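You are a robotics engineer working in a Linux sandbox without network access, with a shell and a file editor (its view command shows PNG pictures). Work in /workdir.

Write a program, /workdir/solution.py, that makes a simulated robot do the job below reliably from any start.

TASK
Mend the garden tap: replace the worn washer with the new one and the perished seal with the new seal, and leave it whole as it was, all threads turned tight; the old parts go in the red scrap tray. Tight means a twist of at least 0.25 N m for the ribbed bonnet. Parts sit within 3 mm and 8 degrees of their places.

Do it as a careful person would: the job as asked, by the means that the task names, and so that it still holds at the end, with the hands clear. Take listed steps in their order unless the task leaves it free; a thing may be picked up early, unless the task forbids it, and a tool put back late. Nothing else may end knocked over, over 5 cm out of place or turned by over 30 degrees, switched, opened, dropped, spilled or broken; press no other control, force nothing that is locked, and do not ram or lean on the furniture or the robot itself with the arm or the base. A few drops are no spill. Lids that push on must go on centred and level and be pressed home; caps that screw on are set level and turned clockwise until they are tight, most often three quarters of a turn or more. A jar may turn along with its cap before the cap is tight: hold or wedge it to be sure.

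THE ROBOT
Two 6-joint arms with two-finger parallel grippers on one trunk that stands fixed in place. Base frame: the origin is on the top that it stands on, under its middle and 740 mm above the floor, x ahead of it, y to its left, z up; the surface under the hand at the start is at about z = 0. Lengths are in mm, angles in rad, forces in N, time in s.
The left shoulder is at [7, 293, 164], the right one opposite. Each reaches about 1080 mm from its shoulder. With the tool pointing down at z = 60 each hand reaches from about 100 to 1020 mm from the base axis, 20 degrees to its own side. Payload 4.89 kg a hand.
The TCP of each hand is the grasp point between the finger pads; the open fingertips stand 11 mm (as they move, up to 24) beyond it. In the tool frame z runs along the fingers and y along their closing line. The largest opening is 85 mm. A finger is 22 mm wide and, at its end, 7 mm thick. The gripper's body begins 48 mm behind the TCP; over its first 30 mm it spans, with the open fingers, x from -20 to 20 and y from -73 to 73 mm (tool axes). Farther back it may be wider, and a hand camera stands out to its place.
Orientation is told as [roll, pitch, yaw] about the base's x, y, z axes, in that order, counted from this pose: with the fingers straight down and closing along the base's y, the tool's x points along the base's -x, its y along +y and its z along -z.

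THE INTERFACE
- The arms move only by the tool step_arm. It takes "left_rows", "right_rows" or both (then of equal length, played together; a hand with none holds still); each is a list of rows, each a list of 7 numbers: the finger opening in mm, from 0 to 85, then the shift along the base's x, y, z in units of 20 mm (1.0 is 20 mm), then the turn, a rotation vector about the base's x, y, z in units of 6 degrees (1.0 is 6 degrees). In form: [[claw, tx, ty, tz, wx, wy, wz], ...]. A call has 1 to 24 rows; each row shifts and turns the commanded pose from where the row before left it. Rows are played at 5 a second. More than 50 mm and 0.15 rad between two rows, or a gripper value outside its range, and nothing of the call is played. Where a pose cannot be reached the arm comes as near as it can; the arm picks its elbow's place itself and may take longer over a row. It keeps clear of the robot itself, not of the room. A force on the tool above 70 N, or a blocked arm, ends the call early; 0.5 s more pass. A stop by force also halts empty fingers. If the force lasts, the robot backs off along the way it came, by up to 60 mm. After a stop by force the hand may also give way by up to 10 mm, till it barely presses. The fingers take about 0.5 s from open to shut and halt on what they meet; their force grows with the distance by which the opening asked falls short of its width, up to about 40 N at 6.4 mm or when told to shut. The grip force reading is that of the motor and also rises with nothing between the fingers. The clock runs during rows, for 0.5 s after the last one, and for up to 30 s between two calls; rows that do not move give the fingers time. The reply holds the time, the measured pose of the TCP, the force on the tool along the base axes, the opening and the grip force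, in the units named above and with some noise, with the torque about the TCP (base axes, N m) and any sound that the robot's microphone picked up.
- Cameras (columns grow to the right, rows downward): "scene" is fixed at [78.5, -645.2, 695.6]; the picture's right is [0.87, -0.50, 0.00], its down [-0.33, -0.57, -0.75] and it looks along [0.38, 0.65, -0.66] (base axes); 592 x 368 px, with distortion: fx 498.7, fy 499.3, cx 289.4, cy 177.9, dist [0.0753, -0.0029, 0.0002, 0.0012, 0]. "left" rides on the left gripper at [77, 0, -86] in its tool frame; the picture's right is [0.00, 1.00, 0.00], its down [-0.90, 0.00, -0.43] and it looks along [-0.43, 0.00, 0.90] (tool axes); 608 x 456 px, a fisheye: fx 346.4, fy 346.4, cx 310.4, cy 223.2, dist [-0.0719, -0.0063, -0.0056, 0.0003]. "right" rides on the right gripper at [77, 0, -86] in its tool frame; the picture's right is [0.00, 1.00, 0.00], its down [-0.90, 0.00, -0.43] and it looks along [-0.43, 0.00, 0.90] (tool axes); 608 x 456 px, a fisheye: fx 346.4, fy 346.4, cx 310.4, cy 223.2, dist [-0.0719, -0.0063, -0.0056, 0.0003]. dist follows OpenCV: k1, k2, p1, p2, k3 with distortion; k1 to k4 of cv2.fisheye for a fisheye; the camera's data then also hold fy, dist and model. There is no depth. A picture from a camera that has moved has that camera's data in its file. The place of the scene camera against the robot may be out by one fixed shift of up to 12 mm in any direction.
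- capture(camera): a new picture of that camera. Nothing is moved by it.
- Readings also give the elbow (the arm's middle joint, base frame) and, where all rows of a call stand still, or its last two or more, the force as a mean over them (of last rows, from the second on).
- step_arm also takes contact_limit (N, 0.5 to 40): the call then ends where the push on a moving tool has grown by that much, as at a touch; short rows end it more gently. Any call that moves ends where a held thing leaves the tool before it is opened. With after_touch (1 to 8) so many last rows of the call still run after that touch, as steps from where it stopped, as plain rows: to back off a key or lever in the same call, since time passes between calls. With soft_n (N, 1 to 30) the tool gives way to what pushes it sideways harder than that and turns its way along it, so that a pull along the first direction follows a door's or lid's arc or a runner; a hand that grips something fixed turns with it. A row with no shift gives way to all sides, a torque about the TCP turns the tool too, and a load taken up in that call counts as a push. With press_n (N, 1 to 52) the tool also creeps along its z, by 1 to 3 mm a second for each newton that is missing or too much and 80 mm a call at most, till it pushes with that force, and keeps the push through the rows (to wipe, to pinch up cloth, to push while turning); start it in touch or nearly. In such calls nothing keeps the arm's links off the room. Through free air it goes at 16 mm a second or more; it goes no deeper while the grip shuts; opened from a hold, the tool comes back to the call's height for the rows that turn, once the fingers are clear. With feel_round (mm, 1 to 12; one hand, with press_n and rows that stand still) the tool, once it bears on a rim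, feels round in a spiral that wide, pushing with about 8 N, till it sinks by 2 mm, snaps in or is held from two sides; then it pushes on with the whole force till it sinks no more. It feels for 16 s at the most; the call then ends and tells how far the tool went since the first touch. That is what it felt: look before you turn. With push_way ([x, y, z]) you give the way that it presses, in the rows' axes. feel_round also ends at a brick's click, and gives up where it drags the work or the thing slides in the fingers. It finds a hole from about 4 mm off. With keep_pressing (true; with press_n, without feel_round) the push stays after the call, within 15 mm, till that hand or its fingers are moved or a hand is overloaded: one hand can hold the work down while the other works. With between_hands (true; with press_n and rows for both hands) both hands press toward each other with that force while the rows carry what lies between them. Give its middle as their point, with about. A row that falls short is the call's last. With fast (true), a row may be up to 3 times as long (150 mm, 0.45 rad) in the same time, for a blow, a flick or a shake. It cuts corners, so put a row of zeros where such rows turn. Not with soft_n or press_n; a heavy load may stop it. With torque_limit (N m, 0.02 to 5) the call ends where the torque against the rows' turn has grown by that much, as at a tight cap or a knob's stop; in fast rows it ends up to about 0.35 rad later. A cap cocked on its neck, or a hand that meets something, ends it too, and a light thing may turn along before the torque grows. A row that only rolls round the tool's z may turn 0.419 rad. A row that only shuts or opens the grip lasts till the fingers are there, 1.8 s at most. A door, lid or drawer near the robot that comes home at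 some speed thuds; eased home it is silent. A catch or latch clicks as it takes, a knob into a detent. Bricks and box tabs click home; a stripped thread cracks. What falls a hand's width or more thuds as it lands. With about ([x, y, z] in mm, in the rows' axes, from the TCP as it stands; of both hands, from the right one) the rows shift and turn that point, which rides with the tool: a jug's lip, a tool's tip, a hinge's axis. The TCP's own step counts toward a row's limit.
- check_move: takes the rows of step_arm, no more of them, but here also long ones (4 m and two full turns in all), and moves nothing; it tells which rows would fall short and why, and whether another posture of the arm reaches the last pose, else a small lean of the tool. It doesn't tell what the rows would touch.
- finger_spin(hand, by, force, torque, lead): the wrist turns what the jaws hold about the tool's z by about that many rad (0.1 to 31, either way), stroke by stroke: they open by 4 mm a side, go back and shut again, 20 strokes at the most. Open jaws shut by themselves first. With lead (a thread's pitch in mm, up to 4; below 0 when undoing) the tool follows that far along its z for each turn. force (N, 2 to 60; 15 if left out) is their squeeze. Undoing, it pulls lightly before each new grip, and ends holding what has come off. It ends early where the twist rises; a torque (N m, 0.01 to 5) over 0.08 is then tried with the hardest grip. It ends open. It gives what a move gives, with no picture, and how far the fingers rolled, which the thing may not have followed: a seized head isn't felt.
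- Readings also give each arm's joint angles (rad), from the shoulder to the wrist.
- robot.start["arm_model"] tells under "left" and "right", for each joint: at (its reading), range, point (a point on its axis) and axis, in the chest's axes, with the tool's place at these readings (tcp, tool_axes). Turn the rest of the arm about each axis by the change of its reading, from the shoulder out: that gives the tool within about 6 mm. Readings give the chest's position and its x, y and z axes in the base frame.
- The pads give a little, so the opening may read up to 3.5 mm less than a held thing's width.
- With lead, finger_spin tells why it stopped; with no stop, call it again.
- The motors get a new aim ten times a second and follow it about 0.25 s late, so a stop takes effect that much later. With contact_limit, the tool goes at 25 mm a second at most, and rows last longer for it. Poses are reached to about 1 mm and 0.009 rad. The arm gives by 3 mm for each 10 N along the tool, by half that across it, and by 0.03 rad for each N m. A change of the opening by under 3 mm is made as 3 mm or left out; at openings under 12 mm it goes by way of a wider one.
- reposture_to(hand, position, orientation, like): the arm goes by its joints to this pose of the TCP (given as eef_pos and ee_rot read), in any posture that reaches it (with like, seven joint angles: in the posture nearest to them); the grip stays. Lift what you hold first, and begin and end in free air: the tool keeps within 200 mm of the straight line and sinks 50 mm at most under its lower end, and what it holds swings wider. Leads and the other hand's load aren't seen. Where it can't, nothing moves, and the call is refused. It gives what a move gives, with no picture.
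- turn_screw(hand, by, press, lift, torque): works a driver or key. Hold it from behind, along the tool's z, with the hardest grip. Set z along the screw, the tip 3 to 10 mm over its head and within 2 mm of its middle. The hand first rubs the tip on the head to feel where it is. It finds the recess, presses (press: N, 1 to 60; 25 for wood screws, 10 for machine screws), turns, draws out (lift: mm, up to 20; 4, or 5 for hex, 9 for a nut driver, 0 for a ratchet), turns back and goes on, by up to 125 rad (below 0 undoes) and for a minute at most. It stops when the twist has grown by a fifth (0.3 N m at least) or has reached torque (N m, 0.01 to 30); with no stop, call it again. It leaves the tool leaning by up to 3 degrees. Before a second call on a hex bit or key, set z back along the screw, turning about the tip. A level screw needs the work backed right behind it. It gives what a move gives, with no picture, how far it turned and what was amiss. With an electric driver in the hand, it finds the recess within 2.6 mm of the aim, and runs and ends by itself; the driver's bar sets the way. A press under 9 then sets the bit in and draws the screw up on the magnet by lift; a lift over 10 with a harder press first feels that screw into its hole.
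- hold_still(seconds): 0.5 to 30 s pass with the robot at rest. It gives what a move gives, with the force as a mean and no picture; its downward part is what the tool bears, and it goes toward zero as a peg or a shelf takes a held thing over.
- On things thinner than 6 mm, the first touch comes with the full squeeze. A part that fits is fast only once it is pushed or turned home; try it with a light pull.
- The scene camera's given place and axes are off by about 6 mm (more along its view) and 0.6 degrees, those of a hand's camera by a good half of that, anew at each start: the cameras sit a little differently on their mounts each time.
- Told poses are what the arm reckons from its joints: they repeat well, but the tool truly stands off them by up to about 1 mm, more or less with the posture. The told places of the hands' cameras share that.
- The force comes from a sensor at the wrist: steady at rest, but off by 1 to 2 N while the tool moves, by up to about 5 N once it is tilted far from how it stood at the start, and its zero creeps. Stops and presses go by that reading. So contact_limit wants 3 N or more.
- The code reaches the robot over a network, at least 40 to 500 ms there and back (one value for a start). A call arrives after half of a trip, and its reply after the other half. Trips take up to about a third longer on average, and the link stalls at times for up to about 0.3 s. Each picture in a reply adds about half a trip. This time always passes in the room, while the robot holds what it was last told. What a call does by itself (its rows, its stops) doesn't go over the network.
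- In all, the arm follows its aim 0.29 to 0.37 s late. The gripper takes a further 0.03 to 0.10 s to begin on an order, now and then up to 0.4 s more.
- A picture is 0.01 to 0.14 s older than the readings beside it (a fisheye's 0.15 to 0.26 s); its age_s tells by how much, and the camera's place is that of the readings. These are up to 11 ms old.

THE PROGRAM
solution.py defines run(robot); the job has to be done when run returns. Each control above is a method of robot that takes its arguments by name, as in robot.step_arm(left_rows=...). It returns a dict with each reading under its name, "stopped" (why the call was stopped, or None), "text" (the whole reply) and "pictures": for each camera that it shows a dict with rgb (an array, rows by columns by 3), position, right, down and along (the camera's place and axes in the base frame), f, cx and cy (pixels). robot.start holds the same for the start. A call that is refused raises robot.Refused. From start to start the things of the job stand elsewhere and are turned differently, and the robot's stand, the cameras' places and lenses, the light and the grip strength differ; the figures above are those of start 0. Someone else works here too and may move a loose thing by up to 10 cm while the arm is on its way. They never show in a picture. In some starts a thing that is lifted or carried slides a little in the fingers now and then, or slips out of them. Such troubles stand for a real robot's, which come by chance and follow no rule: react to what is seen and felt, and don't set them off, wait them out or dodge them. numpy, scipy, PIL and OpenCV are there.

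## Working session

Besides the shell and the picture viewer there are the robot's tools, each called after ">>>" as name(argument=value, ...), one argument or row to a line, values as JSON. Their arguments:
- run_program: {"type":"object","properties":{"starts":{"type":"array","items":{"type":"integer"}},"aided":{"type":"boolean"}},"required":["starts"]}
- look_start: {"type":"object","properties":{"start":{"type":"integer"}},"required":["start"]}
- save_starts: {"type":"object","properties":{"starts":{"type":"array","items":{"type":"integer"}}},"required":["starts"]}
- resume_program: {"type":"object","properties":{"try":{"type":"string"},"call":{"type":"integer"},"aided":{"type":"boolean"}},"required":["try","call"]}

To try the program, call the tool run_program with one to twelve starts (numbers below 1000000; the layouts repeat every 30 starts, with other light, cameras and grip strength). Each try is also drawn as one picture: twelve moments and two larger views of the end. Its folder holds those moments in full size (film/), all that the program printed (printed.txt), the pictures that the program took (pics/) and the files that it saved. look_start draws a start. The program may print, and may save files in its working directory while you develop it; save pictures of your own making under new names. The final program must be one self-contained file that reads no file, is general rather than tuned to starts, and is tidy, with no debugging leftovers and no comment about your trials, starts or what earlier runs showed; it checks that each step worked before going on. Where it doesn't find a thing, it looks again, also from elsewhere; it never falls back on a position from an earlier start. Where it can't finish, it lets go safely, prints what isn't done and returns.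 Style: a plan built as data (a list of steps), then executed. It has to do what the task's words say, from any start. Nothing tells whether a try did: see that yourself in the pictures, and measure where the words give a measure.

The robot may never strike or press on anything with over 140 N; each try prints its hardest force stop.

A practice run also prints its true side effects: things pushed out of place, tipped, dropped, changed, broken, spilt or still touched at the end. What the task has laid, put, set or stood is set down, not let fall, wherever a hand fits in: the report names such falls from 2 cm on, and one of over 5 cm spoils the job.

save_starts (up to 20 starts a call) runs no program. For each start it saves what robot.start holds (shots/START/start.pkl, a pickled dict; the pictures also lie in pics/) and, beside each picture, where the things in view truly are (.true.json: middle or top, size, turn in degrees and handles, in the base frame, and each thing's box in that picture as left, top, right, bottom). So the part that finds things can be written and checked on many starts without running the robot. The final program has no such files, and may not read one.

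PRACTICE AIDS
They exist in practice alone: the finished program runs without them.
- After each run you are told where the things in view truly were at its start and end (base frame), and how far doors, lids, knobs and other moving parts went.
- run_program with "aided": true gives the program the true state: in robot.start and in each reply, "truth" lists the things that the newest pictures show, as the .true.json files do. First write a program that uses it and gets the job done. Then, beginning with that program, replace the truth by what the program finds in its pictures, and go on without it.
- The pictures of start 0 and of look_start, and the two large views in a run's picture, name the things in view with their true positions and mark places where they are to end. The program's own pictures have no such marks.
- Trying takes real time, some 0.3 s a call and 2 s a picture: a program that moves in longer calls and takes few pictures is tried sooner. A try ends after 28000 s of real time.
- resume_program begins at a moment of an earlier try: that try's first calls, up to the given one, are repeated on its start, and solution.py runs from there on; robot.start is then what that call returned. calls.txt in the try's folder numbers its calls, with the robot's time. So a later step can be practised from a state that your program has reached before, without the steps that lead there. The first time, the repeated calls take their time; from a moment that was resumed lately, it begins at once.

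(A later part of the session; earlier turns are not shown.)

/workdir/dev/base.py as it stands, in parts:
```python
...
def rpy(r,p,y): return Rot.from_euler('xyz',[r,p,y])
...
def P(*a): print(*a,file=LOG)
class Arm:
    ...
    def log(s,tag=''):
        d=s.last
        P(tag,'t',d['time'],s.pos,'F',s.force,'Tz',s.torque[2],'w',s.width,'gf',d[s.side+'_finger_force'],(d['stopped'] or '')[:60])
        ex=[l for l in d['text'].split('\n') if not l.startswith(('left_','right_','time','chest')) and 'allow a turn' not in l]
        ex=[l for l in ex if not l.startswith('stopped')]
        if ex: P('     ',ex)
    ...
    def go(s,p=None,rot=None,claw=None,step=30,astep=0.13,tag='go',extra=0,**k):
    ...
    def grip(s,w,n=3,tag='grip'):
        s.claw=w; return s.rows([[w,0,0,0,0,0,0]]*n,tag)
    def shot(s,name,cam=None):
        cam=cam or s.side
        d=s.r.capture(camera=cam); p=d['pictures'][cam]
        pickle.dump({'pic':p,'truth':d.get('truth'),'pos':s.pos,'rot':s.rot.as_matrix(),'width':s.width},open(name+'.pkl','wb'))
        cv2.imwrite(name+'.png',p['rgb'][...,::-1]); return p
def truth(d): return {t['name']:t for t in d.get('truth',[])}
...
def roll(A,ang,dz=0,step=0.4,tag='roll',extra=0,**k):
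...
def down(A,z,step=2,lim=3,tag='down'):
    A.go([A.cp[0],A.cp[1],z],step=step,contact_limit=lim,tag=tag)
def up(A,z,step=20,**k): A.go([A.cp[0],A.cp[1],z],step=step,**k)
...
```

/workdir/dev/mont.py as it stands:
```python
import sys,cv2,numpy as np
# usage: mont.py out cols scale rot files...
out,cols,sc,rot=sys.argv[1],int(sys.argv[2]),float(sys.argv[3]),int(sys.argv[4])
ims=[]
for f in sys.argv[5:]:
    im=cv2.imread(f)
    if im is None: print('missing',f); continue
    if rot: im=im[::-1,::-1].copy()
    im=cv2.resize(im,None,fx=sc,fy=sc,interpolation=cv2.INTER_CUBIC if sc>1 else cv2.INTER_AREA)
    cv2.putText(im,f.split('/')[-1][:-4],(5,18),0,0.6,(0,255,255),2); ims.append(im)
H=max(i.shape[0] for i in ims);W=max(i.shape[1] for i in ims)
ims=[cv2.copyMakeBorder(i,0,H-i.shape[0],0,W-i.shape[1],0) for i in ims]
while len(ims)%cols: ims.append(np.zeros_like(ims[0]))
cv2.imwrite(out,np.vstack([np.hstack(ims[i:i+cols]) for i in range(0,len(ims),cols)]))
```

```bash
cd /workdir; for f in runs/017*/log.txt; do echo $f; grep -h ^ST $f| sed 's/\.0\([],]\)/\1/g'; done
```

```text
runs/017_start1/log.txt
ST touch [ 430.8 -161.3   46. ] F 0.2 w 17.9 gf 0.0 ring [431, -147, 21] 0 blk [431, -147, 11]  the force on the to
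ST grip [ 430.8 -161.2   46.4] F 1.2 w 6.1 gf 0.1 ring [430, -146, 21] 0 blk [431, -147, 11] 
ST lift [ 430.7 -161.2   55.8] F -0.9 w 6.1 gf 0.0 ring [430, -146, 21] 0 blk [431, -147, 11] 
ST touch [ 430.4 -159.1   46.4] F 0.4 w 16.8 gf 0.0 ring [430, -146, 21] 0 blk [431, -147, 11]  the force on the to
ST grip [ 430.3 -159.4   46.7] F 1.7 w 6.1 gf 0.0 ring [430, -145, 21] 0 blk [431, -146, 11] 
ST lift [ 430.4 -159.4   55.1] F -0.5 w 6.1 gf 0.1 ring [430, -145, 21] 0 blk [431, -146, 11] 
ST carried [ 419.9 -230.6   32.5] F 0.1 w 17.3 gf 38.5 ring [424, -231, 18] 5 blk [431, -147, 11] 
ST down [ 420.  -230.6   24.6] F 0.4 w 17.3 gf 38.7 ring [424, -231, 10] 5 blk [431, -147, 11] : the force on the t
ST free [ 419.9 -230.5   49.9] F -0.8 w 44.5 gf 0.0 ring [425, -231, 2] 0 blk [431, -147, 11] 
ST close40 [ 424.8 -230.8   23.2] F 0.6 w 40.3 gf 0.1 ring [425, -231, 2] 0 blk [431, -147, 11] 
ST close35 [ 424.7 -230.8   23.7] F 0.7 w 36.0 gf 1.6 ring [425, -231, 2] 0 blk [431, -147, 11] 
ST close31.5 [ 424.8 -230.8   23.8] F 0.6 w 31.2 gf 1.1 ring [425, -231, 2] 0 blk [431, -147, 11] 
ST close28 [ 424.8 -230.8   24. ] F 1.6 w 28.8 gf 2.2 ring [425, -231, 2] 0 blk [431, -147, 11] 
ST lift [ 424.8 -231.    39.7] F -0.2 w 27.5 gf 0.0 ring [425, -231, 2] 0 blk [431, -147, 11] 
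runs/017_start12/log.txt
ST touch [ 386.7 -180.6   45.2] F 0.6 w 18.4 gf 0.2 ring [387, -167, 21] 0 blk [387, -167, 11]  the force on the to
ST grip [ 386.7 -180.6   46.3] F 5.2 w 2.7 gf 0.1 ring [388, -165, 21] 0 blk [388, -166, 11] 
ST lift [ 386.5 -180.6   56.2] F -0.3 w 3.2 gf 0.0 ring [388, -165, 21] 0 blk [388, -166, 11] 
ST touch [ 388.5 -179.5   45.4] F 0.5 w 16.8 gf 0.1 ring [388, -165, 21] 0 blk [388, -166, 11] : the force on the t
ST grip [ 388.3 -179.5   46. ] F 2.2 w 4.1 gf 0.1 ring [389, -164, 21] 0 blk [388, -165, 11] 
ST lift [ 388.  -179.4   56.2] F -0.6 w 4.1 gf 0.0 ring [389, -164, 21] 0 blk [388, -165, 11] 
ST carried [ 379.3 -248.9   32.9] F 0.2 w 0.0 gf 24.0 ring [389, -166, 21] 0 blk [388, -165, 11] 
ST down [ 379.4 -248.9   23.4] F 0.3 w 0.0 gf 23.8 ring [389, -166, 21] 0 blk [388, -165, 11] : the force on the t
ST free [ 379.  -248.9   49.9] F -0.1 w 8.0 gf 0.0 ring [389, -166, 21] 0 blk [388, -165, 11] 
ST close40 [ 389.1 -165.7   34.5] F 5.9 w 43.2 gf 1.2 ring [393, -133, 21] 0 blk [393, -135, 11] 
ST close35 [ 389.3 -165.3   34.6] F 6.4 w 38.1 gf 1.2 ring [393, -136, 21] 0 blk [393, -137, 11] 
ST close31.5 [ 389.2 -165.5   34.5] F 5.9 w 34.9 gf 1.4 ring [394, -138, 21] 0 blk [393, -139, 11] 
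ST close28 [ 389.2 -165.1   35.4] F 7.3 w 31.3 gf 1.8 ring [394, -139, 21] 0 blk [393, -139, 11] 
ST lift [ 389.  -165.9   39.7] F -0.1 w 28.1 gf 0.0 ring [393, -121, 21] 0 blk [393, -122, 11] 
runs/017_start14/log.txt
ST touch [ 305.1 -151.5   45.7] F 0.3 w 17.7 gf 0.1 ring [305, -138, 21] 0 blk [305, -138, 11] : the force on the t
ST grip [ 305.2 -151.4   46.1] F 1.0 w 5.5 gf 1.3 ring [305, -137, 21] 0 blk [305, -138, 11] 
ST lift [ 305.6 -151.8   56.3] F -0.7 w 5.5 gf 0.1 ring [305, -137, 21] 0 blk [305, -138, 11] 
ST touch [ 305.  -150.8   45.8] F 0.5 w 16.3 gf 0.0 ring [305, -137, 21] 0 blk [305, -138, 11] : the force on the t
ST grip [ 305.  -150.8   46.3] F 1.6 w 5.1 gf 0.0 ring [305, -136, 21] 0 blk [305, -137, 11] 
ST lift [ 305.7 -151.3   56.4] F -0.4 w 5.1 gf 0.0 ring [305, -136, 21] 0 blk [305, -137, 11] 
ST carried [ 294.9 -221.2   32.8] F 0.3 w 17.3 gf 41.8 ring [295, -221, 11] 1 blk [305, -137, 11] 
ST down [ 295.5 -220.9   24.2] F 0.7 w 17.3 gf 41.9 ring [295, -221, 2] 1 blk [305, -137, 11] : the force on the t
ST free [ 294.8 -221.1   50.3] F -0.3 w 44.1 gf 0.1 ring [295, -221, 2] 0 blk [305, -137, 11] 
ST shut [ 294.8 -220.8   24.7] F 4.1 w 16.7 gf 41.8 ring [295, -221, 2] 0 blk [305, -137, 11] 
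ST lift [ 295.3 -220.9   40.4] F 0.3 w 16.7 gf 42.0 ring [295, -221, 17] 0 blk [305, -137, 11] 
runs/017_start18/log.txt
ST touch [ 356.7 -203.    45.5] F 1.4 w 17.6 gf 0.0 ring [357, -189, 21] 0 blk [357, -189, 11]  the force on the to
ST grip [ 356.8 -203.1   46.1] F 2.2 w 0.0 gf 20.4 ring [357, -188, 21] 0 blk [357, -188, 11] 
ST lift [ 356.6 -203.    51.7] F -1.0 w 0.0 gf 24.0 ring [357, -188, 21] 0 blk [357, -188, 11]  the held thing left
ST touch [ 357.1 -201.8   45.6] F 1.0 w 16.8 gf 0.5 ring [357, -188, 21] 0 blk [357, -188, 11]  the force on the to
ST grip [ 356.9 -201.8   45.9] F 2.6 w 0.0 gf 20.0 ring [357, -185, 21] 0 blk [357, -186, 11] 
ST lift [ 356.8 -201.7   51.5] F -1.1 w 0.0 gf 24.0 ring [357, -185, 21] 0 blk [357, -186, 11]  the held thing left
ST carried [ 347.2 -269.6   33.1] F 0.4 w 17.6 gf 30.0 ring [348, -270, 12] 0 blk [358, -185, 11] 
ST down [ 347.1 -269.6   24.2] F 0.8 w 17.6 gf 29.6 ring [348, -270, 3] 0 blk [358, -185, 11] : the force on the t
ST free [ 347.1 -269.6   49.8] F -0.1 w 44.4 gf 0.1 ring [348, -270, 2] 0 blk [358, -185, 11] 
ST shut [ 348.1 -270.6   23.9] F 3.2 w 17.6 gf 29.6 ring [348, -270, 2] 0 blk [358, -185, 11] 
ST lift [ 347.9 -270.7   39.9] F -0.1 w 17.6 gf 30.0 ring [348, -270, 18] 0 blk [358, -185, 11] 
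runs/017_start22/log.txt
ST touch [ 380.6 -234.7   45.7] F 0.6 w 17.6 gf 0.2 ring [381, -221, 21] 0 blk [381, -221, 11]  the force on the to
ST grip [ 380.4 -234.6   46.7] F 3.5 w 3.6 gf 0.1 ring [381, -221, 21] 0 blk [381, -221, 11] 
ST lift [ 380.4 -234.7   56.4] F -0.9 w 3.6 gf 0.0 ring [381, -221, 21] 0 blk [381, -221, 11] 
ST touch [ 381.1 -234.9   45.9] F 0.0 w 16.8 gf 0.0 ring [381, -221, 21] 0 blk [381, -221, 11]  the force on the to
ST grip [ 381.2 -235.    46.8] F 2.7 w 2.8 gf 0.1 ring [381, -221, 21] 0 blk [382, -221, 11] 
ST lift [ 380.9 -234.9   55.6] F -0.7 w 3.2 gf 0.0 ring [382, -221, 21] 0 blk [382, -221, 11] 
ST carried [ 370.7 -306.3   29.3] F 0.2 w 3.6 gf 37.1 ring [367, -307, 19] 90 blk [379, -247, 11] 
ST down [ 370.9 -306.3   28.9] F -0.1 w 3.6 gf 36.5 ring [367, -307, 19] 90 blk [379, -247, 11]  the force on the to
ST free [ 370.6 -306.4   50.1] F -0.7 w 12.0 gf 0.1 ring [367, -307, 19] 90 blk [379, -247, 11] 
runs/017_start4/log.txt
ST touch [ 355.3 -233.9   45.7] F 0.2 w 18.0 gf 0.2 ring [355, -220, 21] 0 blk [355, -220, 11] : the force on the t
ST grip [ 355.1 -233.8   46.4] F 1.4 w 0.0 gf 29.1 ring [355, -219, 21] 0 blk [356, -219, 11] 
ST lift [ 354.5 -234.1   56.6] F -1.2 w 0.0 gf 31.6 ring [355, -219, 21] 0 blk [356, -219, 11] 
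ST touch [ 355.2 -233.3   45.8] F 0.7 w 16.8 gf 0.3 ring [355, -219, 21] 0 blk [356, -219, 11]  the force on the to
ST grip [ 355.  -233.4   46.3] F 1.4 w 0.0 gf 29.0 ring [355, -218, 21] 0 blk [356, -219, 11] 
ST lift [ 354.5 -233.4   51.4] F -1.2 w 0.0 gf 31.0 ring [355, -218, 21] 0 blk [356, -219, 11]  the held thing left
ST carried [ 345.  -303.8   33.6] F -0.3 w 17.2 gf 39.0 ring [346, -303, 12] 3 blk [357, -218, 11] 
ST down [ 345.7 -304.1   24.5] F 0.5 w 17.2 gf 39.1 ring [347, -303, 3] 2 blk [357, -218, 11] : the force on the t
ST free [ 345.2 -303.9   49.6] F -0.7 w 44.0 gf 0.1 ring [347, -303, 2] 0 blk [357, -218, 11] 
ST close40 [ 346.6 -302.7   23.7] F -0.5 w 40.0 gf 0.0 ring [347, -303, 2] 0 blk [357, -218, 11] 
ST close35 [ 346.6 -302.7   23.7] F -0.8 w 36.0 gf 1.0 ring [347, -302, 2] 0 blk [357, -218, 11] 
ST close31.5 [ 346.6 -302.7   23.7] F -0.5 w 30.0 gf 1.8 ring [347, -302, 2] 0 blk [357, -218, 11] 
ST close28 [ 346.6 -302.7   23.9] F 0.4 w 27.6 gf 1.5 ring [347, -302, 2] 0 blk [357, -218, 11] 
ST lift [ 346.7 -302.8   39.9] F -1.1 w 27.2 gf 0.1 ring [346, -303, 2] 0 blk [357, -218, 11] 
```

```bash
cd /workdir && cat > dev/e14.py <<'E'
def st(robot,A,tag,shot=None):
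    if shot:
        A.shot(shot); T={t['name']:t for t in pickle.load(open(shot+'.pkl','rb'))['truth']}
    else: T=truth(robot.capture(camera='right'))
    r=T.get('new seal',{}); b=T.get('single bobbin block',{})
    P('ST',tag,A.pos[2],'F',A.force[2],'w',A.width,'gf',A.last['right_finger_force'],'ring',r.get('centre'),r.get('tilt'),'blk',b.get('centre'),'wa',T.get('new washer',{}).get('centre'),(A.last['stopped'] or '')[30:50]); return r
def run(robot):
    T=truth(robot.start); c=np.array(T['new seal']['centre']); w=np.array(T['new washer']['centre'])
    k0={431:0,355:1,387:2,381:3}[int(c[0])]
    A=Arm(robot,'right'); A.claw=25
    A.go([w[0],w[1],330],step=45); A.go([w[0],w[1],70],step=45); A.go([w[0],w[1],44]); A.grip(0); up(A,190,40); A.go([c[0],c[1],190],step=40); A.go([c[0],c[1],70],step=40); down(A,60,1); A.grip(20,2)
    A.grip(46,1); A.go([c[0],c[1],[40,37,40,37][k0]]); A.grip(40,2); A.grip([0,0,33.5,33.5][k0]); st(robot,A,'grip','g')
    z=A.cp[2]
    for i,dz in enumerate((3,6,12,22,30,38,48)):
        up(A,z+dz,3); r=st(robot,A,dz,f'u{i}')
    if r['centre'][2]<40: return
    for i,dz in enumerate((30,16)):
        up(A,z+dz,3); r=st(robot,A,dz,f'd{i}')
    A.grip(34); st(robot,A,'open')
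E
cat dev/base.py dev/e14.py > solution.py
```

```text
(no output)
```

>>> run_program(
  starts=[1,4,12,22],
  aided=true,
)

```text
start 1: the program ran to its end; ended at 36 s after 28 calls; force stops 0; side effects: none; picture: runs/018_start1/film.png
truly, at the start (base frame, mm): new washer middle [309.0, -267.0, 16.0], turned 117.0 degrees; new seal middle [431.0, -147.0, 21.0], turned -117.0 degrees; brass spindle middle [268.0, -100.0, 125.0], turned -90.0 degrees; ribbed bonnet middle [268.0, -100.0, 110.0], turned -90.0 degrees; blue handwheel middle [268.0, -100.0, 152.0], turned -90.0 degrees; perished seal middle [268.0, -100.0, 90.0], turned -90.0 degrees; tap scrap top [288.0, 150.0, 4.0], turned -90.0 degrees; garden tap leaflet middle [636.0, -38.0, 133.0], turned -95.0 degrees; steel parts dish middle [648.0, -620.0, 21.0], turned -90.0 degrees; single bobbin block middle [431.0, -147.0, 11.0], turned -117.0 degrees
truly, at the end (base frame, mm): new washer middle [431.0, -147.0, 38.0], turned 117.0 degrees; new seal middle [432.0, -149.0, 22.0], turned -127.0 degrees; ribbed bonnet middle [268.0, -100.0, 110.0], turned -90.0 degrees; blue handwheel middle [268.0, -100.0, 152.0], turned -90.0 degrees; perished seal middle [268.0, -100.0, 90.0], turned -90.0 degrees; tap scrap top [288.0, 150.0, 4.0], turned -90.0 degrees; single bobbin block middle [431.0, -147.0, 11.0], turned -117.0 degrees; garden tap leaflet middle [636.0, -38.0, 133.0], turned -95.0 degrees; red scrap tray middle [288.0, 150.0, 11.0], turned -90.0 degrees

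start 4: the program ran to its end; ended at 35 s after 34 calls; force stops 0; side effects: tap seal is still touched; picture: runs/018_start4/film.png
truly, at the start (base frame, mm): new washer middle [242.0, -179.0, 16.0], turned -129.0 degrees; new seal middle [355.0, -220.0, 21.0], turned -68.0 degrees; ribbed bonnet middle [268.0, -50.0, 110.0], turned -90.0 degrees; blue handwheel middle [268.0, -50.0, 152.0], turned -90.0 degrees; perished seal middle [268.0, -50.0, 90.0], turned -90.0 degrees; tap scrap top [288.0, 200.0, 4.0], turned -90.0 degrees; garden tap leaflet middle [596.0, 81.0, 133.0], turned -82.0 degrees; single bobbin block middle [355.0, -220.0, 11.0], turned -68.0 degrees
truly, at the end (base frame, mm): new washer middle [355.0, -219.0, 38.0], turned -128.0 degrees; new seal middle [356.0, -219.0, 36.0], turned -63.0 degrees; ribbed bonnet middle [268.0, -50.0, 110.0], turned -90.0 degrees; blue handwheel middle [268.0, -50.0, 152.0], turned -90.0 degrees; perished seal middle [268.0, -50.0, 90.0], turned -90.0 degrees; tap scrap top [288.0, 200.0, 4.0], turned -90.0 degrees; single bobbin block middle [356.0, -219.0, 11.0], turned -68.0 degrees; garden tap leaflet middle [596.0, 81.0, 133.0], turned -82.0 degrees; red scrap tray middle [288.0, 200.0, 11.0], turned -90.0 degrees

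start 12: the program ran to its end; ended at 32 s after 28 calls; force stops 0; side effects: none; picture: runs/018_start12/film.png
truly, at the start (base frame, mm): new washer middle [359.0, -17.0, 16.0], turned -109.0 degrees; new seal middle [387.0, -167.0, 21.0], turned -63.0 degrees; brass spindle middle [268.0, 0.0, 125.0], turned -90.0 degrees; ribbed bonnet middle [268.0, 0.0, 110.0], turned -90.0 degrees; blue handwheel middle [268.0, 0.0, 152.0], turned -90.0 degrees; perished seal middle [268.0, 0.0, 90.0], turned -90.0 degrees; tap scrap top [288.0, 250.0, 4.0], turned -90.0 degrees; lid middle [678.0, 480.0, 153.0], turned -90.0 degrees; penetrating oil can middle [678.0, 480.0, 81.0], turned -90.0 degrees; garden tap leaflet middle [598.0, 31.0, 133.0], turned -94.0 degrees; single bobbin block middle [387.0, -167.0, 11.0], turned -63.0 degrees
truly, at the end (base frame, mm): new washer middle [359.0, -17.0, 16.0], turned -109.0 degrees; new seal middle [388.0, -168.0, 21.0], turned -62.0 degrees; brass spindle middle [268.0, 0.0, 125.0], turned -90.0 degrees; ribbed bonnet middle [268.0, 0.0, 110.0], turned -90.0 degrees; blue handwheel middle [268.0, 0.0, 152.0], turned -89.0 degrees; perished seal middle [268.0, 0.0, 90.0], turned -90.0 degrees; tap scrap top [288.0, 250.0, 4.0], turned -90.0 degrees; single bobbin block middle [387.0, -168.0, 11.0], turned -63.0 degrees; garden tap leaflet middle [598.0, 31.0, 133.0], turned -94.0 degrees; lid middle [678.0, 480.0, 153.0], turned -90.0 degrees; penetrating oil can middle [678.0, 480.0, 81.0], turned -90.0 degrees; red scrap tray middle [288.0, 250.0, 11.0], turned -90.0 degrees; steel parts dish middle [648.0, -520.0, 21.0], turned -90.0 degrees

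start 22: the program ran to its end; ended at 41 s after 28 calls; force stops 0; side effects: none; picture: runs/018_start22/film.png
truly, at the start (base frame, mm): new washer middle [170.0, -126.0, 16.0], turned -101.0 degrees; new seal middle [381.0, -221.0, 21.0], turned -103.0 degrees; ribbed bonnet middle [268.0, -150.0, 110.0], turned -90.0 degrees; blue handwheel middle [268.0, -150.0, 152.0], turned -90.0 degrees; perished seal middle [268.0, -150.0, 90.0], turned -90.0 degrees; tap scrap top [288.0, 100.0, 4.0], turned -90.0 degrees; garden tap leaflet middle [552.0, -155.0, 133.0], turned -90.0 degrees; single bobbin block middle [381.0, -221.0, 11.0], turned -103.0 degrees; red scrap tray middle [288.0, 100.0, 11.0], turned -90.0 degrees
truly, at the end (base frame, mm): new washer middle [381.0, -221.0, 29.0], turned -89.0 degrees; new seal middle [382.0, -221.0, 21.0], turned -103.0 degrees; ribbed bonnet middle [268.0, -150.0, 110.0], turned -57.0 degrees; blue handwheel middle [268.0, -150.0, 152.0], turned -52.0 degrees; perished seal middle [268.0, -150.0, 90.0], turned -90.0 degrees; tap scrap top [288.0, 100.0, 4.0], turned -90.0 degrees; single bobbin block middle [381.0, -222.0, 11.0], turned -103.0 degrees; garden tap leaflet middle [552.0, -155.0, 133.0], turned -90.0 degrees; red scrap tray middle [288.0, 100.0, 11.0], turned -90.0 degrees
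```

```bash
cd /workdir; for f in runs/018*/log.txt; do echo $f; grep -h ^ST $f| sed 's/\.0\([],]\)/\1/g'; done
```

```text
runs/018_start1/log.txt
ST grip 40.5 F 0.0 w 36.8 gf 39.1 ring [431, -148, 21] 0 blk [431, -147, 11] wa [431, -147, 38] 
ST 3 43.1 F 0.6 w 36.8 gf 38.6 ring [431, -148, 24] 0 blk [431, -147, 11] wa [431, -147, 38] 
ST 6 46.1 F -1.2 w 36.8 gf 38.9 ring [431, -148, 27] 0 blk [431, -147, 11] wa [431, -147, 38] 
ST 12 52.1 F -1.1 w 36.8 gf 38.1 ring [431, -148, 33] 0 blk [431, -147, 11] wa [431, -147, 38] 
ST 22 61.5 F -0.1 w 36.8 gf 38.5 ring [431, -147, 42] 0 blk [431, -147, 11] wa [431, -147, 38] 
ST 30 70.1 F -0.9 w 36.8 gf 39.1 ring [431, -147, 51] 0 blk [431, -147, 11] wa [431, -147, 38] 
ST 38 78.3 F -0.2 w 0.0 gf 26.7 ring [432, -149, 22] 5 blk [431, -147, 11] wa [431, -147, 38]  the held thing left
ST 48 88.0 F -0.2 w 0.0 gf 27.1 ring [432, -149, 22] 4 blk [431, -147, 11] wa [431, -147, 38] 
runs/018_start12/log.txt
ST grip 40.7 F 0.4 w 37.2 gf 9.2 ring [387, -167, 21] 0 blk [387, -167, 11] wa [359, -17, 16] 
ST 3 44.8 F 4.0 w 34.0 gf 1.2 ring [388, -168, 23] 9 blk [388, -168, 11] wa [359, -17, 16] 
ST 6 45.8 F -0.3 w 33.7 gf 0.1 ring [388, -168, 21] 0 blk [387, -168, 11] wa [359, -17, 16]  the held thing left
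ST 12 51.5 F 0.0 w 33.7 gf 0.0 ring [388, -168, 21] 0 blk [387, -168, 11] wa [359, -17, 16] 
ST 22 61.6 F 0.0 w 33.7 gf 0.1 ring [388, -168, 21] 0 blk [387, -168, 11] wa [359, -17, 16] 
ST 30 70.2 F 0.1 w 33.7 gf 0.1 ring [388, -168, 21] 0 blk [387, -168, 11] wa [359, -17, 16] 
ST 38 77.9 F -0.5 w 33.7 gf 0.0 ring [388, -168, 21] 0 blk [387, -168, 11] wa [359, -17, 16] 
ST 48 88.3 F -0.4 w 33.7 gf 0.1 ring [388, -168, 21] 0 blk [387, -168, 11] wa [359, -17, 16] 
runs/018_start22/log.txt
ST grip 37.1 F 0.5 w 38.0 gf 14.1 ring [382, -222, 21] 0 blk [381, -221, 11] wa [382, -222, 29] 
ST 3 41.3 F 3.9 w 35.2 gf 4.9 ring [382, -222, 21] 3 blk [381, -222, 11] wa [382, -222, 29] 
ST 6 42.9 F -0.8 w 36.9 gf 8.7 ring [382, -222, 22] 4 blk [381, -222, 11] wa [382, -221, 30] 
ST 12 48.7 F -0.8 w 33.5 gf 0.0 ring [382, -221, 21] 0 blk [381, -222, 11] wa [381, -221, 29]  the held thing left
ST 22 59.5 F -0.6 w 33.5 gf 0.1 ring [382, -221, 21] 0 blk [381, -222, 11] wa [381, -221, 29] 
ST 30 67.0 F -0.7 w 33.5 gf 0.1 ring [382, -221, 21] 0 blk [381, -222, 11] wa [381, -221, 29] 
ST 38 74.9 F -1.0 w 33.5 gf 0.1 ring [382, -221, 21] 0 blk [381, -222, 11] wa [381, -221, 29] 
ST 48 85.4 F -1.0 w 33.5 gf 0.1 ring [382, -221, 21] 0 blk [381, -222, 11] wa [381, -221, 29] 
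runs/018_start4/log.txt
ST grip 37.1 F 0.0 w 37.6 gf 38.7 ring [355, -219, 21] 0 blk [356, -219, 11] wa [355, -219, 38] 
ST 3 40.2 F -0.9 w 37.6 gf 38.5 ring [355, -219, 24] 0 blk [356, -219, 11] wa [355, -219, 38] 
ST 6 43.1 F -0.7 w 37.6 gf 38.5 ring [355, -219, 27] 0 blk [356, -219, 11] wa [355, -219, 38] 
ST 12 49.0 F -0.9 w 37.6 gf 38.4 ring [355, -219, 33] 0 blk [356, -219, 11] wa [355, -219, 38] 
ST 22 58.7 F -0.8 w 37.6 gf 39.3 ring [356, -219, 42] 0 blk [356, -219, 11] wa [355, -219, 38] 
ST 30 66.9 F -1.1 w 37.6 gf 38.6 ring [356, -219, 51] 0 blk [356, -219, 11] wa [355, -219, 38] 
ST 38 75.0 F -0.9 w 17.2 gf 39.2 ring [356, -219, 55] 0 blk [356, -219, 11] wa [355, -219, 38] 
ST 48 85.2 F -0.7 w 17.6 gf 38.3 ring [356, -219, 66] 0 blk [356, -219, 11] wa [355, -219, 38] 
ST 30 67.2 F 0.4 w 35.6 gf 38.9 ring [356, -219, 50] 0 blk [356, -219, 11] wa [355, -219, 38] 
ST 16 53.2 F 0.0 w 37.2 gf 38.9 ring [356, -219, 36] 0 blk [356, -219, 11] wa [355, -219, 38] 
ST open 53.1 F 0.3 w 37.2 gf 13.6 ring [356, -219, 36] 0 blk [356, -219, 11] wa [355, -219, 38] 
```

```bash
cd /workdir && cat > dev/e15.py <<'E'
def chk(robot,A,way):
    rows=[]; p=A.cp.copy(); r=A.cr
    for q,rot in way:
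        rows.append([30,*((np.array(q)-p)/20),*((rot*r.inv()).as_rotvec()/np.radians(6))]); p=np.array(q,float); r=rot
    return robot.check_move(**{A.side+'_rows':[[float(x) for x in r] for r in rows]})
def run(robot):
    R=Arm(robot,'right'); L=Arm(robot,'left')
    P(robot.start['arm_model'])
    L.go([420,450,400],step=45); R.go([300,-150,280],step=45)
    t=time.time()
    for A in (R,L):
      if A is L: R.go([450,-560,400],step=45); L.go([300,-50,280],step=45)
      for q in [(48,-92),(53,-80),(94,-210),(184,-303),(235,-278),(238,-329),(141,-212),(168,-187),(108,-96),(136,-169),(168,-50),(238,300),(288,250),(150,100),(472,-76)]:
        out=[]
        for y in (-135,-90,-45,0,45,90,135,179):
            rot=rpy(0,0,np.radians(y))
            d=chk(robot,A,[((q[0],q[1],250),rot),((q[0],q[1],34),rot)])
            P('RAW',A.side,q,y,{k:v for k,v in d.items() if k!='pictures'})
    P('real',time.time()-t)
    R.shot('end','scene')
E
cat dev/base.py dev/e15.py > solution.py
```

```text
(no output)
```

>>> run_program(
  starts=[0],
)

```text
start 0: the program ran to its end; ended at 104 s after 245 calls; force stops 0; side effects: none; picture: runs/019_start0/film.png
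truly, at the start (base frame, mm): new washer middle [427.0, -39.0, 16.0], turned 81.0 degrees; new seal middle [307.0, -209.0, 21.0], turned -127.0 degrees; ribbed bonnet middle [268.0, -50.0, 110.0], turned -90.0 degrees; blue handwheel middle [268.0, -50.0, 152.0], turned -90.0 degrees; perished seal middle [268.0, -50.0, 90.0], turned -90.0 degrees; tap scrap top [288.0, 200.0, 4.0], turned -90.0 degrees; garden tap leaflet middle [560.0, -97.0, 133.0], turned -92.0 degrees; red scrap tray middle [288.0, 200.0, 11.0], turned -90.0 degrees; single bobbin block middle [307.0, -209.0, 11.0], turned -127.0 degrees
truly, at the end (base frame, mm): new washer middle [427.0, -39.0, 16.0], turned 81.0 degrees; new seal middle [307.0, -209.0, 21.0], turned -127.0 degrees; brass spindle middle [268.0, -50.0, 125.0], turned -90.0 degrees; ribbed bonnet middle [268.0, -50.0, 110.0], turned -90.0 degrees; blue handwheel middle [268.0, -50.0, 152.0], turned -90.0 degrees; perished seal middle [268.0, -50.0, 90.0], turned -90.0 degrees; tap scrap top [288.0, 200.0, 4.0], turned -90.0 degrees; single bobbin block middle [307.0, -209.0, 11.0], turned -127.0 degrees; garden tap leaflet middle [560.0, -97.0, 133.0], turned -92.0 degrees; red scrap tray middle [288.0, 200.0, 11.0], turned -90.0 degrees; steel parts dish middle [648.0, -570.0, 21.0], turned -90.0 degrees
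```

```bash
cd /workdir && head -1 runs/019*/log.txt | cut -c1-2500; grep real runs/019*/log.txt; grep RAW runs/019*/log.txt | sed -n '1p;4p;12p;25p;27p' | cut -c1-900
```

```text
{'left': {'at': [0.39444, 0.00349, 0.00017, 1.46416, 1.46835, 1.57167, 0.39462], 'range': [[-2.96706, 2.96706], [-1.65806, 1.95477], [0.0, 0.0], [0.03491, 2.86234], [-1.15192, 4.76475], [-2.96706, 2.96706], [-3.05433, 3.05433]], 'point': [[60.0, 420.0, 0.0], [7.0, 292.6, 0.0], [7.0, 292.6, 0.0], [58.7, 413.0, 425.0], [418.7, 263.1, 465.4], [369.9, 145.9, 465.4], [462.3, 107.5, 365.4]], 'axis': [[0.0, 0.0, -1.0], [0.3842, 0.9232, 0.0], [0.0, 0.0, 0.0], [0.3842, 0.9232, 0.0], [-0.3842, -0.9232, 0.0], [0.9232, -0.3842, 0.0007], [-0.0009, -0.0005, 1.0]], 'slides': [False, False, False, False, False, False, False], 'tcp': [462.4, 107.6, 223.4], 'tool_axes': [[-1.0, -0.0003, -0.0009], [-0.0003, 1.0, 0.0005], [0.0009, 0.0005, -1.0]]}, 'right': {'at': [0.08308, -0.07592, 0.0, 1.50151, 1.42628, 1.57097, 0.08325], 'range': [[-2.96706, 2.96706], [-1.65806, 1.95477], [0.0, 0.0], [0.03491, 2.86234], [-1.15192, 4.76475], [-2.96706, 2.96706], [-3.05433, 3.05433]], 'point': [[60.0, -420.0, 0.0], [48.5, -282.5, 0.0], [48.5, -282.5, 0.0], [27.3, -415.7, 423.8], [413.8, -383.5, 480.5], [403.3, -256.9, 480.5], [503.0, -248.6, 380.6]], 'axis': [[0.0, 0.0, 1.0], [-0.083, 0.9965, 0.0], [0.0, 0.0, 0.0], [-0.083, 0.9965, 0.0], [0.083, -0.9965, 0.0], [-0.9965, -0.083, -0.0005], [0.0005, -0.0001, -1.0]], 'slides': [False, False, False, False, False, False, False], 'tcp': [503.1, -248.6, 238.5], 'tool_axes': [[-1.0, 0.0, -0.0005], [0.0, 1.0, -0.0001], [0.0005, -0.0001, -1.0]]}}
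real 222.00000309944153
RAW right (48, -92) -135 {'stopped': None, 'text': 'right hand would fall short: row 1, 2 (row 1: joint 6 at its end (1 is at the shoulder); short by 39.0 mm and 0.349 rad; no clear posture reaches the last pose from here; it does with the tool turned by [0.524, 0.0, 0.0] rad about the base axes)', 'right hand would fall short': 'row 1, 2 (row 1: joint 6 at its end (1 is at the shoulder); short by 39.0 mm and 0.349 rad; no clear posture reaches the last pose from here; it does with the tool turned by [0.524, 0.0, 0.0] rad about the base axes)'}
RAW right (48, -92) 0 {'stopped': None, 'text': 'every row is in reach', 'every row is in reach': ''}
RAW right (53, -80) 0 {'stopped': None, 'text': "right hand would fall short: row 2 (row 2: the arm would meet the robot's body; short by 26.0 mm and 0.0 rad; no clear posture reaches the last pose from here; it does with the tool turned by [0.524, 0.0, 0.0] rad about the base axes)", 'right hand would fall short': "row 2 (row 2: the arm would meet the robot's body; short by 26.0 mm and 0.0 rad; no clear posture reaches the last pose from here; it does with the tool turned by [0.524, 0.0, 0.0] rad about the base axes)"}
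RAW right (184, -303) -135 {'stopped': None, 'text': "right hand would fall short: row 2 (row 2: the arm would meet the robot's body; short by 201.0 mm and 0.0 rad; no clear posture reaches the last pose from here; it does with the tool turned by [-0.192, -0.192, 0.0] rad about the base axes)", 'right hand would fall short': "row 2 (row 2: the arm would meet the robot's body; short by 201.0 mm and 0.0 rad; no clear posture reaches the last pose from here; it does with the tool turned by [-0.192, -0.192, 0.0] rad about the base axes)"}
RAW right (184, -303) -45 {'stopped': None, 'text': "right hand would fall short: row 2 (row 2: the arm would meet the robot's body; short by 185.0 mm and 0.0 rad; no clear posture reaches the last pose from here; it does with the tool turned by [-0.192, 0.192, 0.0] rad about the base axes)", 'right hand would fall short': "row 2 (row 2: the arm would meet the robot's body; short by 185.0 mm and 0.0 rad; no clear posture reaches the last pose from here; it does with the tool turned by [-0.192, 0.192, 0.0] rad about the base axes)"}
```

```bash
cd /workdir && python3 - <<'E'
import re,glob,collections
t=collections.OrderedDict()
for l in open(glob.glob('runs/019*/log.txt')[0]):
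    m=re.match(r'RAW (\w+) (\(.*?\)) (-?\d+) (.*)',l)
    if not m: continue
    s=m[4]
    if 'every row' in s: c='ok'
    else:
        sh=re.search(r'short by ([\d.]+)',s); c=('B' if 'body' in s else 'J'+re.search(r'joint (\d)',s)[1] if 'joint' in s else '?')+('1' if 'row 1' in s else '')+':'+str(int(float(sh[1])))+('' if 'no clear' in s else '*')
    t.setdefault((m[1],m[2]),[]).append(c)
print('yaw -135 -90 -45 0 45 90 135 179')
for k,v in t.items(): print(k[0][0],k[1].ljust(12),' '.join(x.ljust(8) for x in v))
E
python3 dev/mont.py v/a.png 3 1 0 runs/019_start0/end.png shots/8/pics/000_scene.png shots/11/pics/000_scene.png shots/28/pics/000_scene.png shots/29/pics/000_scene.png shots/9/pics/000_scene.png
```

```text
yaw -135 -90 -45 0 45 90 135 179
r (48, -92)    J61:39   ok       B:61     ok       B:23     ok       ok       ok      
r (53, -80)    J61:40   ok       B:90     B:26     B:35     ok       ok       B:26    
r (94, -210)   B:32*    B:30     B:30     B:30     B:86     B:30     B:30     B:30    
r (184, -303)  B:201    B:207    B:185    B:130    B:201    B:207    B:185    J61:9   
r (235, -278)  B:19     B:19     B:19     B:49     B:20     B:19     B:19     B:22*   
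r (238, -329)  B:124    B:138    B:92     B:105    B:124    B:138    B:36     J61:15  
r (141, -212)  B:22     B:22     B:22     B:22     B:55     B:22     B:22     B:22    
r (168, -187)  ok       ok       ok       ok       ok       ok       ok       ok      
r (108, -96)   J61:20*  ok       ok       ok       ok       ok       ok       ok      
r (136, -169)  J6:195*  ok       ok       ok       ok       ok       ok       ok      
r (168, -50)   J61:14*  ok       ok       ok       ok       ok       ok       ok      
r (238, 300)   J61:73   ?:204    ?:170    ?:162    ?:167    ?:204    ?:171    ?:115   
r (288, 250)   J61:51*  ok       ok       ?:57     ok       ok       ok       ok      
r (150, 100)   J61:45*  ok       ok       ok       ok       ok       ok       ok      
r (472, -76)   ok       ok       ok       ok       ok       ok       ok       ok      
l (48, -92)    B:24     ok       B:59     ok       B:24     ok       J61:56*  J61:99* 
l (53, -80)    B:34     ok       B:90     B:26     B:35     ok       J61:54*  J61:96  
l (94, -210)   ?1:105   ?1:104   ?1:105   ?1:105   ?1:104   ?1:104   ?1:104   ?1:104  
l (184, -303)  ?1:89    ?1:103   ?1:102   ?1:89    ?1:115   ?1:80    ?1:91    J61:105 
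l (235, -278)  ?1:14    ?1:47    ?1:44    ?1:40    ?1:6     ?1:33    ?1:47    J61:85  
l (238, -329)  ?1:71    ?1:81    ?1:58    ?1:76    ?1:36    ?1:65    ?1:79    J61:104 
l (141, -212)  ?1:71    ?1:71    ?1:72    ?1:72    ?1:70    ?1:74    ?1:70    J61:86  
l (168, -187)  ?1:33    ?1:33    ?1:33    ?1:33    ?1:33    ?1:32    J61:35   J61:70  
l (108, -96)   ok       ok       ok       ok       ok       ok       J61:38*  J61:73* 
l (136, -169)  ?1:45*   ?1:45*   ?1:45*   ?1:45*   ?1:44*   ?1:44    ?1:44*   J61:76* 
l (168, -50)   ok       ok       ok       ok       ok       ok       J61:19*  J61:46* 
l (238, 300)   B:28     B:27     B:27     B:80     B:27     B:27     B:27     B:28    
l (288, 250)   ok       ok       ok       ok       ok       ok       ok       J61:27* 
l (150, 100)   ok       ok       ok       ok       ok       ok       J61:15*  J61:63* 
l (472, -76)   ok       ok       ok       ok       ok       ok       ok       J61:41* 
```

View /workdir/v/a.png

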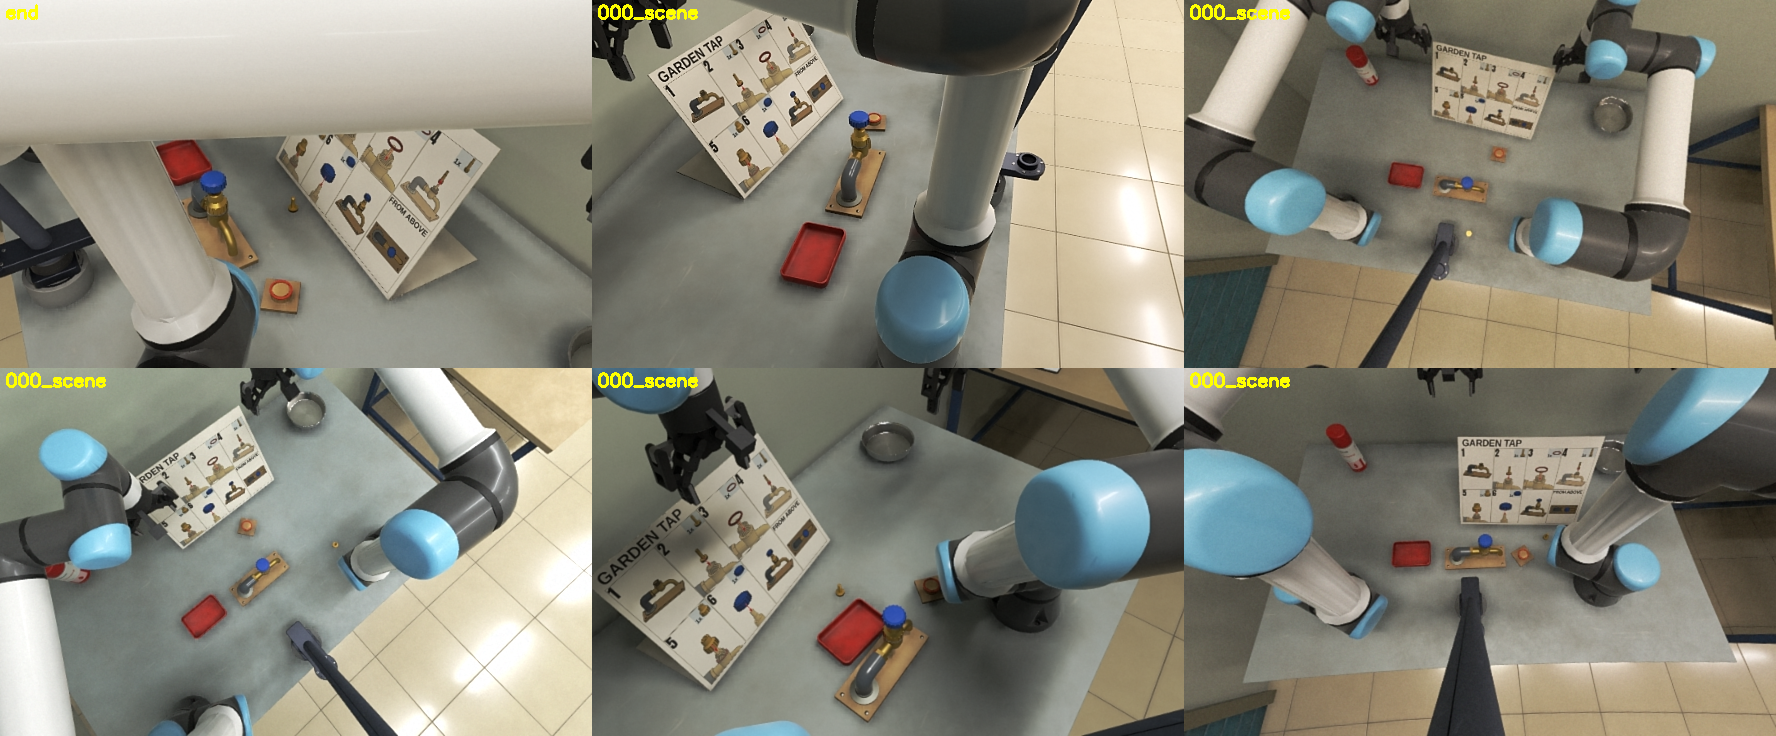

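```bash
cd /workdir && grep RAW runs/019*/log.txt | grep -E "right \((238, 300|94, -210|235, -278|238, -329|141, -212|184, -303)\) (90|179) |left \((94, -210|184, -303|238, -329|136, -169|235, -278)\) (0|90) " | sed -e "s/{'stopped': None, 'text': //" -e 's/, .\(right\|left\) hand would fall short.: .*//' -e 's/hand would fall short//' -e 's/reaches the last pose from here//' | cut -c5-330
```

```text
right (94, -210) 90 "right : row 2 (row 2: the arm would meet the robot's body; short by 30.0 mm and 0.0 rad; no clear posture ; it does with the tool turned by [0.0, -0.262, 0.0] rad about the base axes)"
right (94, -210) 179 "right : row 2 (row 2: the arm would meet the robot's body; short by 30.0 mm and 0.0 rad; no clear posture ; it does with the tool turned by [0.175, -0.192, 0.0] rad about the base axes)"
right (184, -303) 90 "right : row 2 (row 2: the arm would meet the robot's body; short by 207.0 mm and 0.0 rad; no clear posture ; it does with the tool turned by [-0.192, -0.192, 0.0] rad about the base axes)"
right (184, -303) 179 'right : row 1, 2 (row 1: joint 6 at its end (1 is at the shoulder); short by 9.0 mm and 0.14 rad; no clear posture ; it does with the tool turned by [-0.192, -0.175, 0.0] rad about the base axes)'
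right (235, -278) 90 "right : row 2 (row 2: the arm would meet the robot's body; short by 19.0 mm and 0.0 rad; no clear posture ; it does with the tool turned by [0.0, -0.262, 0.0] rad about the base axes)"
right (235, -278) 179 "right : row 2 (row 2: the arm would meet the robot's body; short by 22.0 mm and 0.0 rad; another posture of the arm reaches the last pose)"
right (238, -329) 90 "right : row 2 (row 2: the arm would meet the robot's body; short by 138.0 mm and 0.0 rad; no clear posture ; it does with the tool turned by [-0.192, -0.192, 0.0] rad about the base axes)"
right (238, -329) 179 'right : row 1, 2 (row 1: joint 6 at its end (1 is at the shoulder); short by 15.0 mm and 0.227 rad; no clear posture ; it does with the tool turned by [-0.192, -0.175, 0.0] rad about the base axes)'
right (141, -212) 90 "right : row 2 (row 2: the arm would meet the robot's body; short by 22.0 mm and 0.0 rad; no clear posture ; it does with the tool turned by [0.0, -0.262, 0.0] rad about the base axes)"
right (141, -212) 179 "right : row 2 (row 2: the arm would meet the robot's body; short by 22.0 mm and 0.0 rad; no clear posture ; it does with the tool turned by [0.0, -0.262, 0.0] rad about the base axes)"
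right (238, 300) 90 'right : row 2 (row 2: the arm would meet the other arm; short by 204.0 mm and 0.0 rad; no clear posture ; it does with the tool turned by [0.0, 0.524, 0.0] rad about the base axes)'
right (238, 300) 179 'right : row 2 (row 2: the arm would meet the other arm; short by 115.0 mm and 0.0 rad; no clear posture ; it does with the tool turned by [0.0, 0.262, 0.0] rad about the base axes)'
left (94, -210) 0 'left : row 1, 2 (row 1: the arm would meet the other arm; short by 105.0 mm and 0.0 rad; no clear posture ; it does with the tool turned by [0.0, -0.262, 0.0] rad about the base axes)'
left (94, -210) 90 'left : row 1, 2 (row 1: the arm would meet the other arm; short by 104.0 mm and 0.628 rad; no clear posture ; it does with the tool turned by [0.0, -0.524, 0.0] rad about the base axes)'
left (184, -303) 0 'left : row 1, 2 (row 1: the arm would meet the other arm; short by 89.0 mm and 0.0 rad; no clear posture )'
left (184, -303) 90 'left : row 1, 2 (row 1: the arm would meet the other arm; short by 80.0 mm and 0.454 rad; no clear posture )'
left (235, -278) 0 'left : row 1, 2 (row 1: the arm would meet the other arm; short by 40.0 mm and 0.0 rad; no clear posture )'
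left (235, -278) 90 'left : row 1, 2 (row 1: the arm would meet the other arm; short by 33.0 mm and 0.209 rad; no clear posture )'
left (238, -329) 0 'left : row 1, 2 (row 1: the arm would meet the other arm; short by 76.0 mm and 0.0 rad; no clear posture )'
left (238, -329) 90 'left : row 1, 2 (row 1: the arm would meet the other arm; short by 65.0 mm and 0.349 rad; no clear posture )'
left (136, -169) 0 'left : row 1, 2 (row 1: the arm would meet the other arm; short by 45.0 mm and 0.0 rad; another posture of the arm reaches the last pose)'
left (136, -169) 90 'left : row 1, 2 (row 1: the arm would meet the other arm; short by 44.0 mm and 0.332 rad; no clear posture ; it does with the tool turned by [-0.524, 0.0, 0.0] rad about the base axes)'
```

```bash
cd /workdir && python3 - <<'E'
import json,glob,collections
S=collections.defaultdict(set)
for s in range(30):
    for f in glob.glob(f'shots/{s}/pics/*.true.json'):
        for t in json.load(open(f))['things']: S[t['name']].add((tuple(t['size']),tuple(t.get('foot_top_z',[]))))
for k,v in S.items(): print(k,v)
E
cat > dev/m1.py <<'E'
def st(robot,A,tag,names,shot=None):
    A.shot(shot or 'tmp'); T={t['name']:t for t in pickle.load(open((shot or 'tmp')+'.pkl','rb'))['truth']}
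    P('ST',tag,A.pos,'F',A.force,'w',A.width,'gf',A.last['right_finger_force'],[(n,t.get('centre'),t.get('yaw'),t.get('tilt')) for n,t in T.items() if any(k in n for k in names)],(A.last['stopped'] or '')[30:50]); return T
def Y(a): return rpy(0,0,a)
def turn_to(A,yaw0,yaw1,**k): return roll(A,yaw1-yaw0,**k)
def park(robot,A,p,z,open_,zt=250):
    up(A,zt,30); A.go([p[0],p[1],zt],Y(0),step=40); up(A,z+8,30); down(A,z-8,1.5); P('ST parked',A.pos); A.grip(open_,2); up(A,230,40)
def run(robot):
    T=truth(robot.start); c=np.array(T['blue handwheel']['centre'][:2])
    A=Arm(robot,'right'); L=Arm(robot,'left')
    L.go([L.pos[0],L.pos[1],650],step=45)
    A.go([c[0],c[1],330],step=45); 
    for i,(yaw,off) in enumerate([(0,(0,2)),(-1.57,(-1,0))]):
        A.go([c[0]+off[0],c[1]+off[1],205],Y(yaw),claw=60); up(A,163); A.grip(60,3); P('ST open',A.pos,A.force); A.grip(38,4);P('ST light',A.pos,A.force,A.width); A.grip(0,4); P('ST shut',A.pos,A.force,A.width); A.grip(60,2)
    A.go([c[0],c[1],163]); A.grip(0); up(A,178,3); P('ST',A.last['text'][-80:])
    park(robot,A,(370,60),23,60)
    A.go([c[0],c[1],230],Y(-1.57),claw=55,step=40); up(A,117,30); roll(A,-0.4)
    z=117
    for i in range(6):
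        A.grip(0,1); up(A,z+1.5); roll(A,5.2,dz=5.2*0.318,extra=2); z+=5.2*0.318; P('ST stroke',A.pos,A.force,A.torque)
        if i>=3 and A.force[2]>-3.5:
            d=A.go(A.cp+[0,0,4],extra=2); P('ST pull',A.pos,A.force)
            if A.force[2]>-5: break
        A.grip(50,1); up(A,z); roll(A,-5.2)
    up(A,190,10); up(A,215); roll(A,-3.23); park(robot,A,(370,130),25.7,55)
    A.go([c[0],c[1],230],Y(-1.57),claw=30,step=40); up(A,150,30); A.grip(0); up(A,190,10)
    park(robot,A,(300,110),55,30)
    A.go([c[0],c[1],230],Y(-1.57),claw=48,step=40); up(A,160,30)
    st(robot,A,'stripped',['seal','washer','spindle','bonnet','wheel'],'stripped')
    for k,yo in enumerate((0,0.13,0.26,0.39)):
        A.go([c[0],c[1],A.cp[2]],Y(-1.57+yo)); up(A,104); A.grip(40,2); A.grip(34,3); w=A.width; A.go(A.cp+[0,0,3],extra=2); st(robot,A,f'yaw{yo} w{w}',['perish']); up(A,104); A.grip(48,2)
    up(A,160); A.shot('end')
E
cat dev/base.py dev/m1.py > solution.py
```

```text
new washer {((19.0, 19.0, 32.0), (0.0, 33.0))}
new seal {((37.0, 37.0, 4.0), (19.0, 23.0))}
ribbed bonnet {((38.0, 38.0, 37.0), (92.0, 129.0))}
blue handwheel {((41.0, 41.0, 22.0), (140.0, 163.0))}
perished seal {((37.0, 37.0, 4.0), (88.0, 92.0))}
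tap scrap {((124.0, 84.0), ())}
garden tap leaflet {((420.0, 193.0, 265.0), (0.0, 265.0))}
red scrap tray {((130.0, 90.0, 22.0), (0.0, 22.0))}
single bobbin block {((60.0, 60.0, 22.0), (0.0, 22.0))}
brass spindle {((20.0, 20.0, 60.0), (95.0, 155.0))}
steel parts dish {((150.0, 146.0, 42.0), (0.0, 42.0))}
lid {((66.0, 66.0, 46.0), (130.0, 176.0))}
penetrating oil can {((66.0, 66.0, 162.0), (0.0, 162.0))}
```

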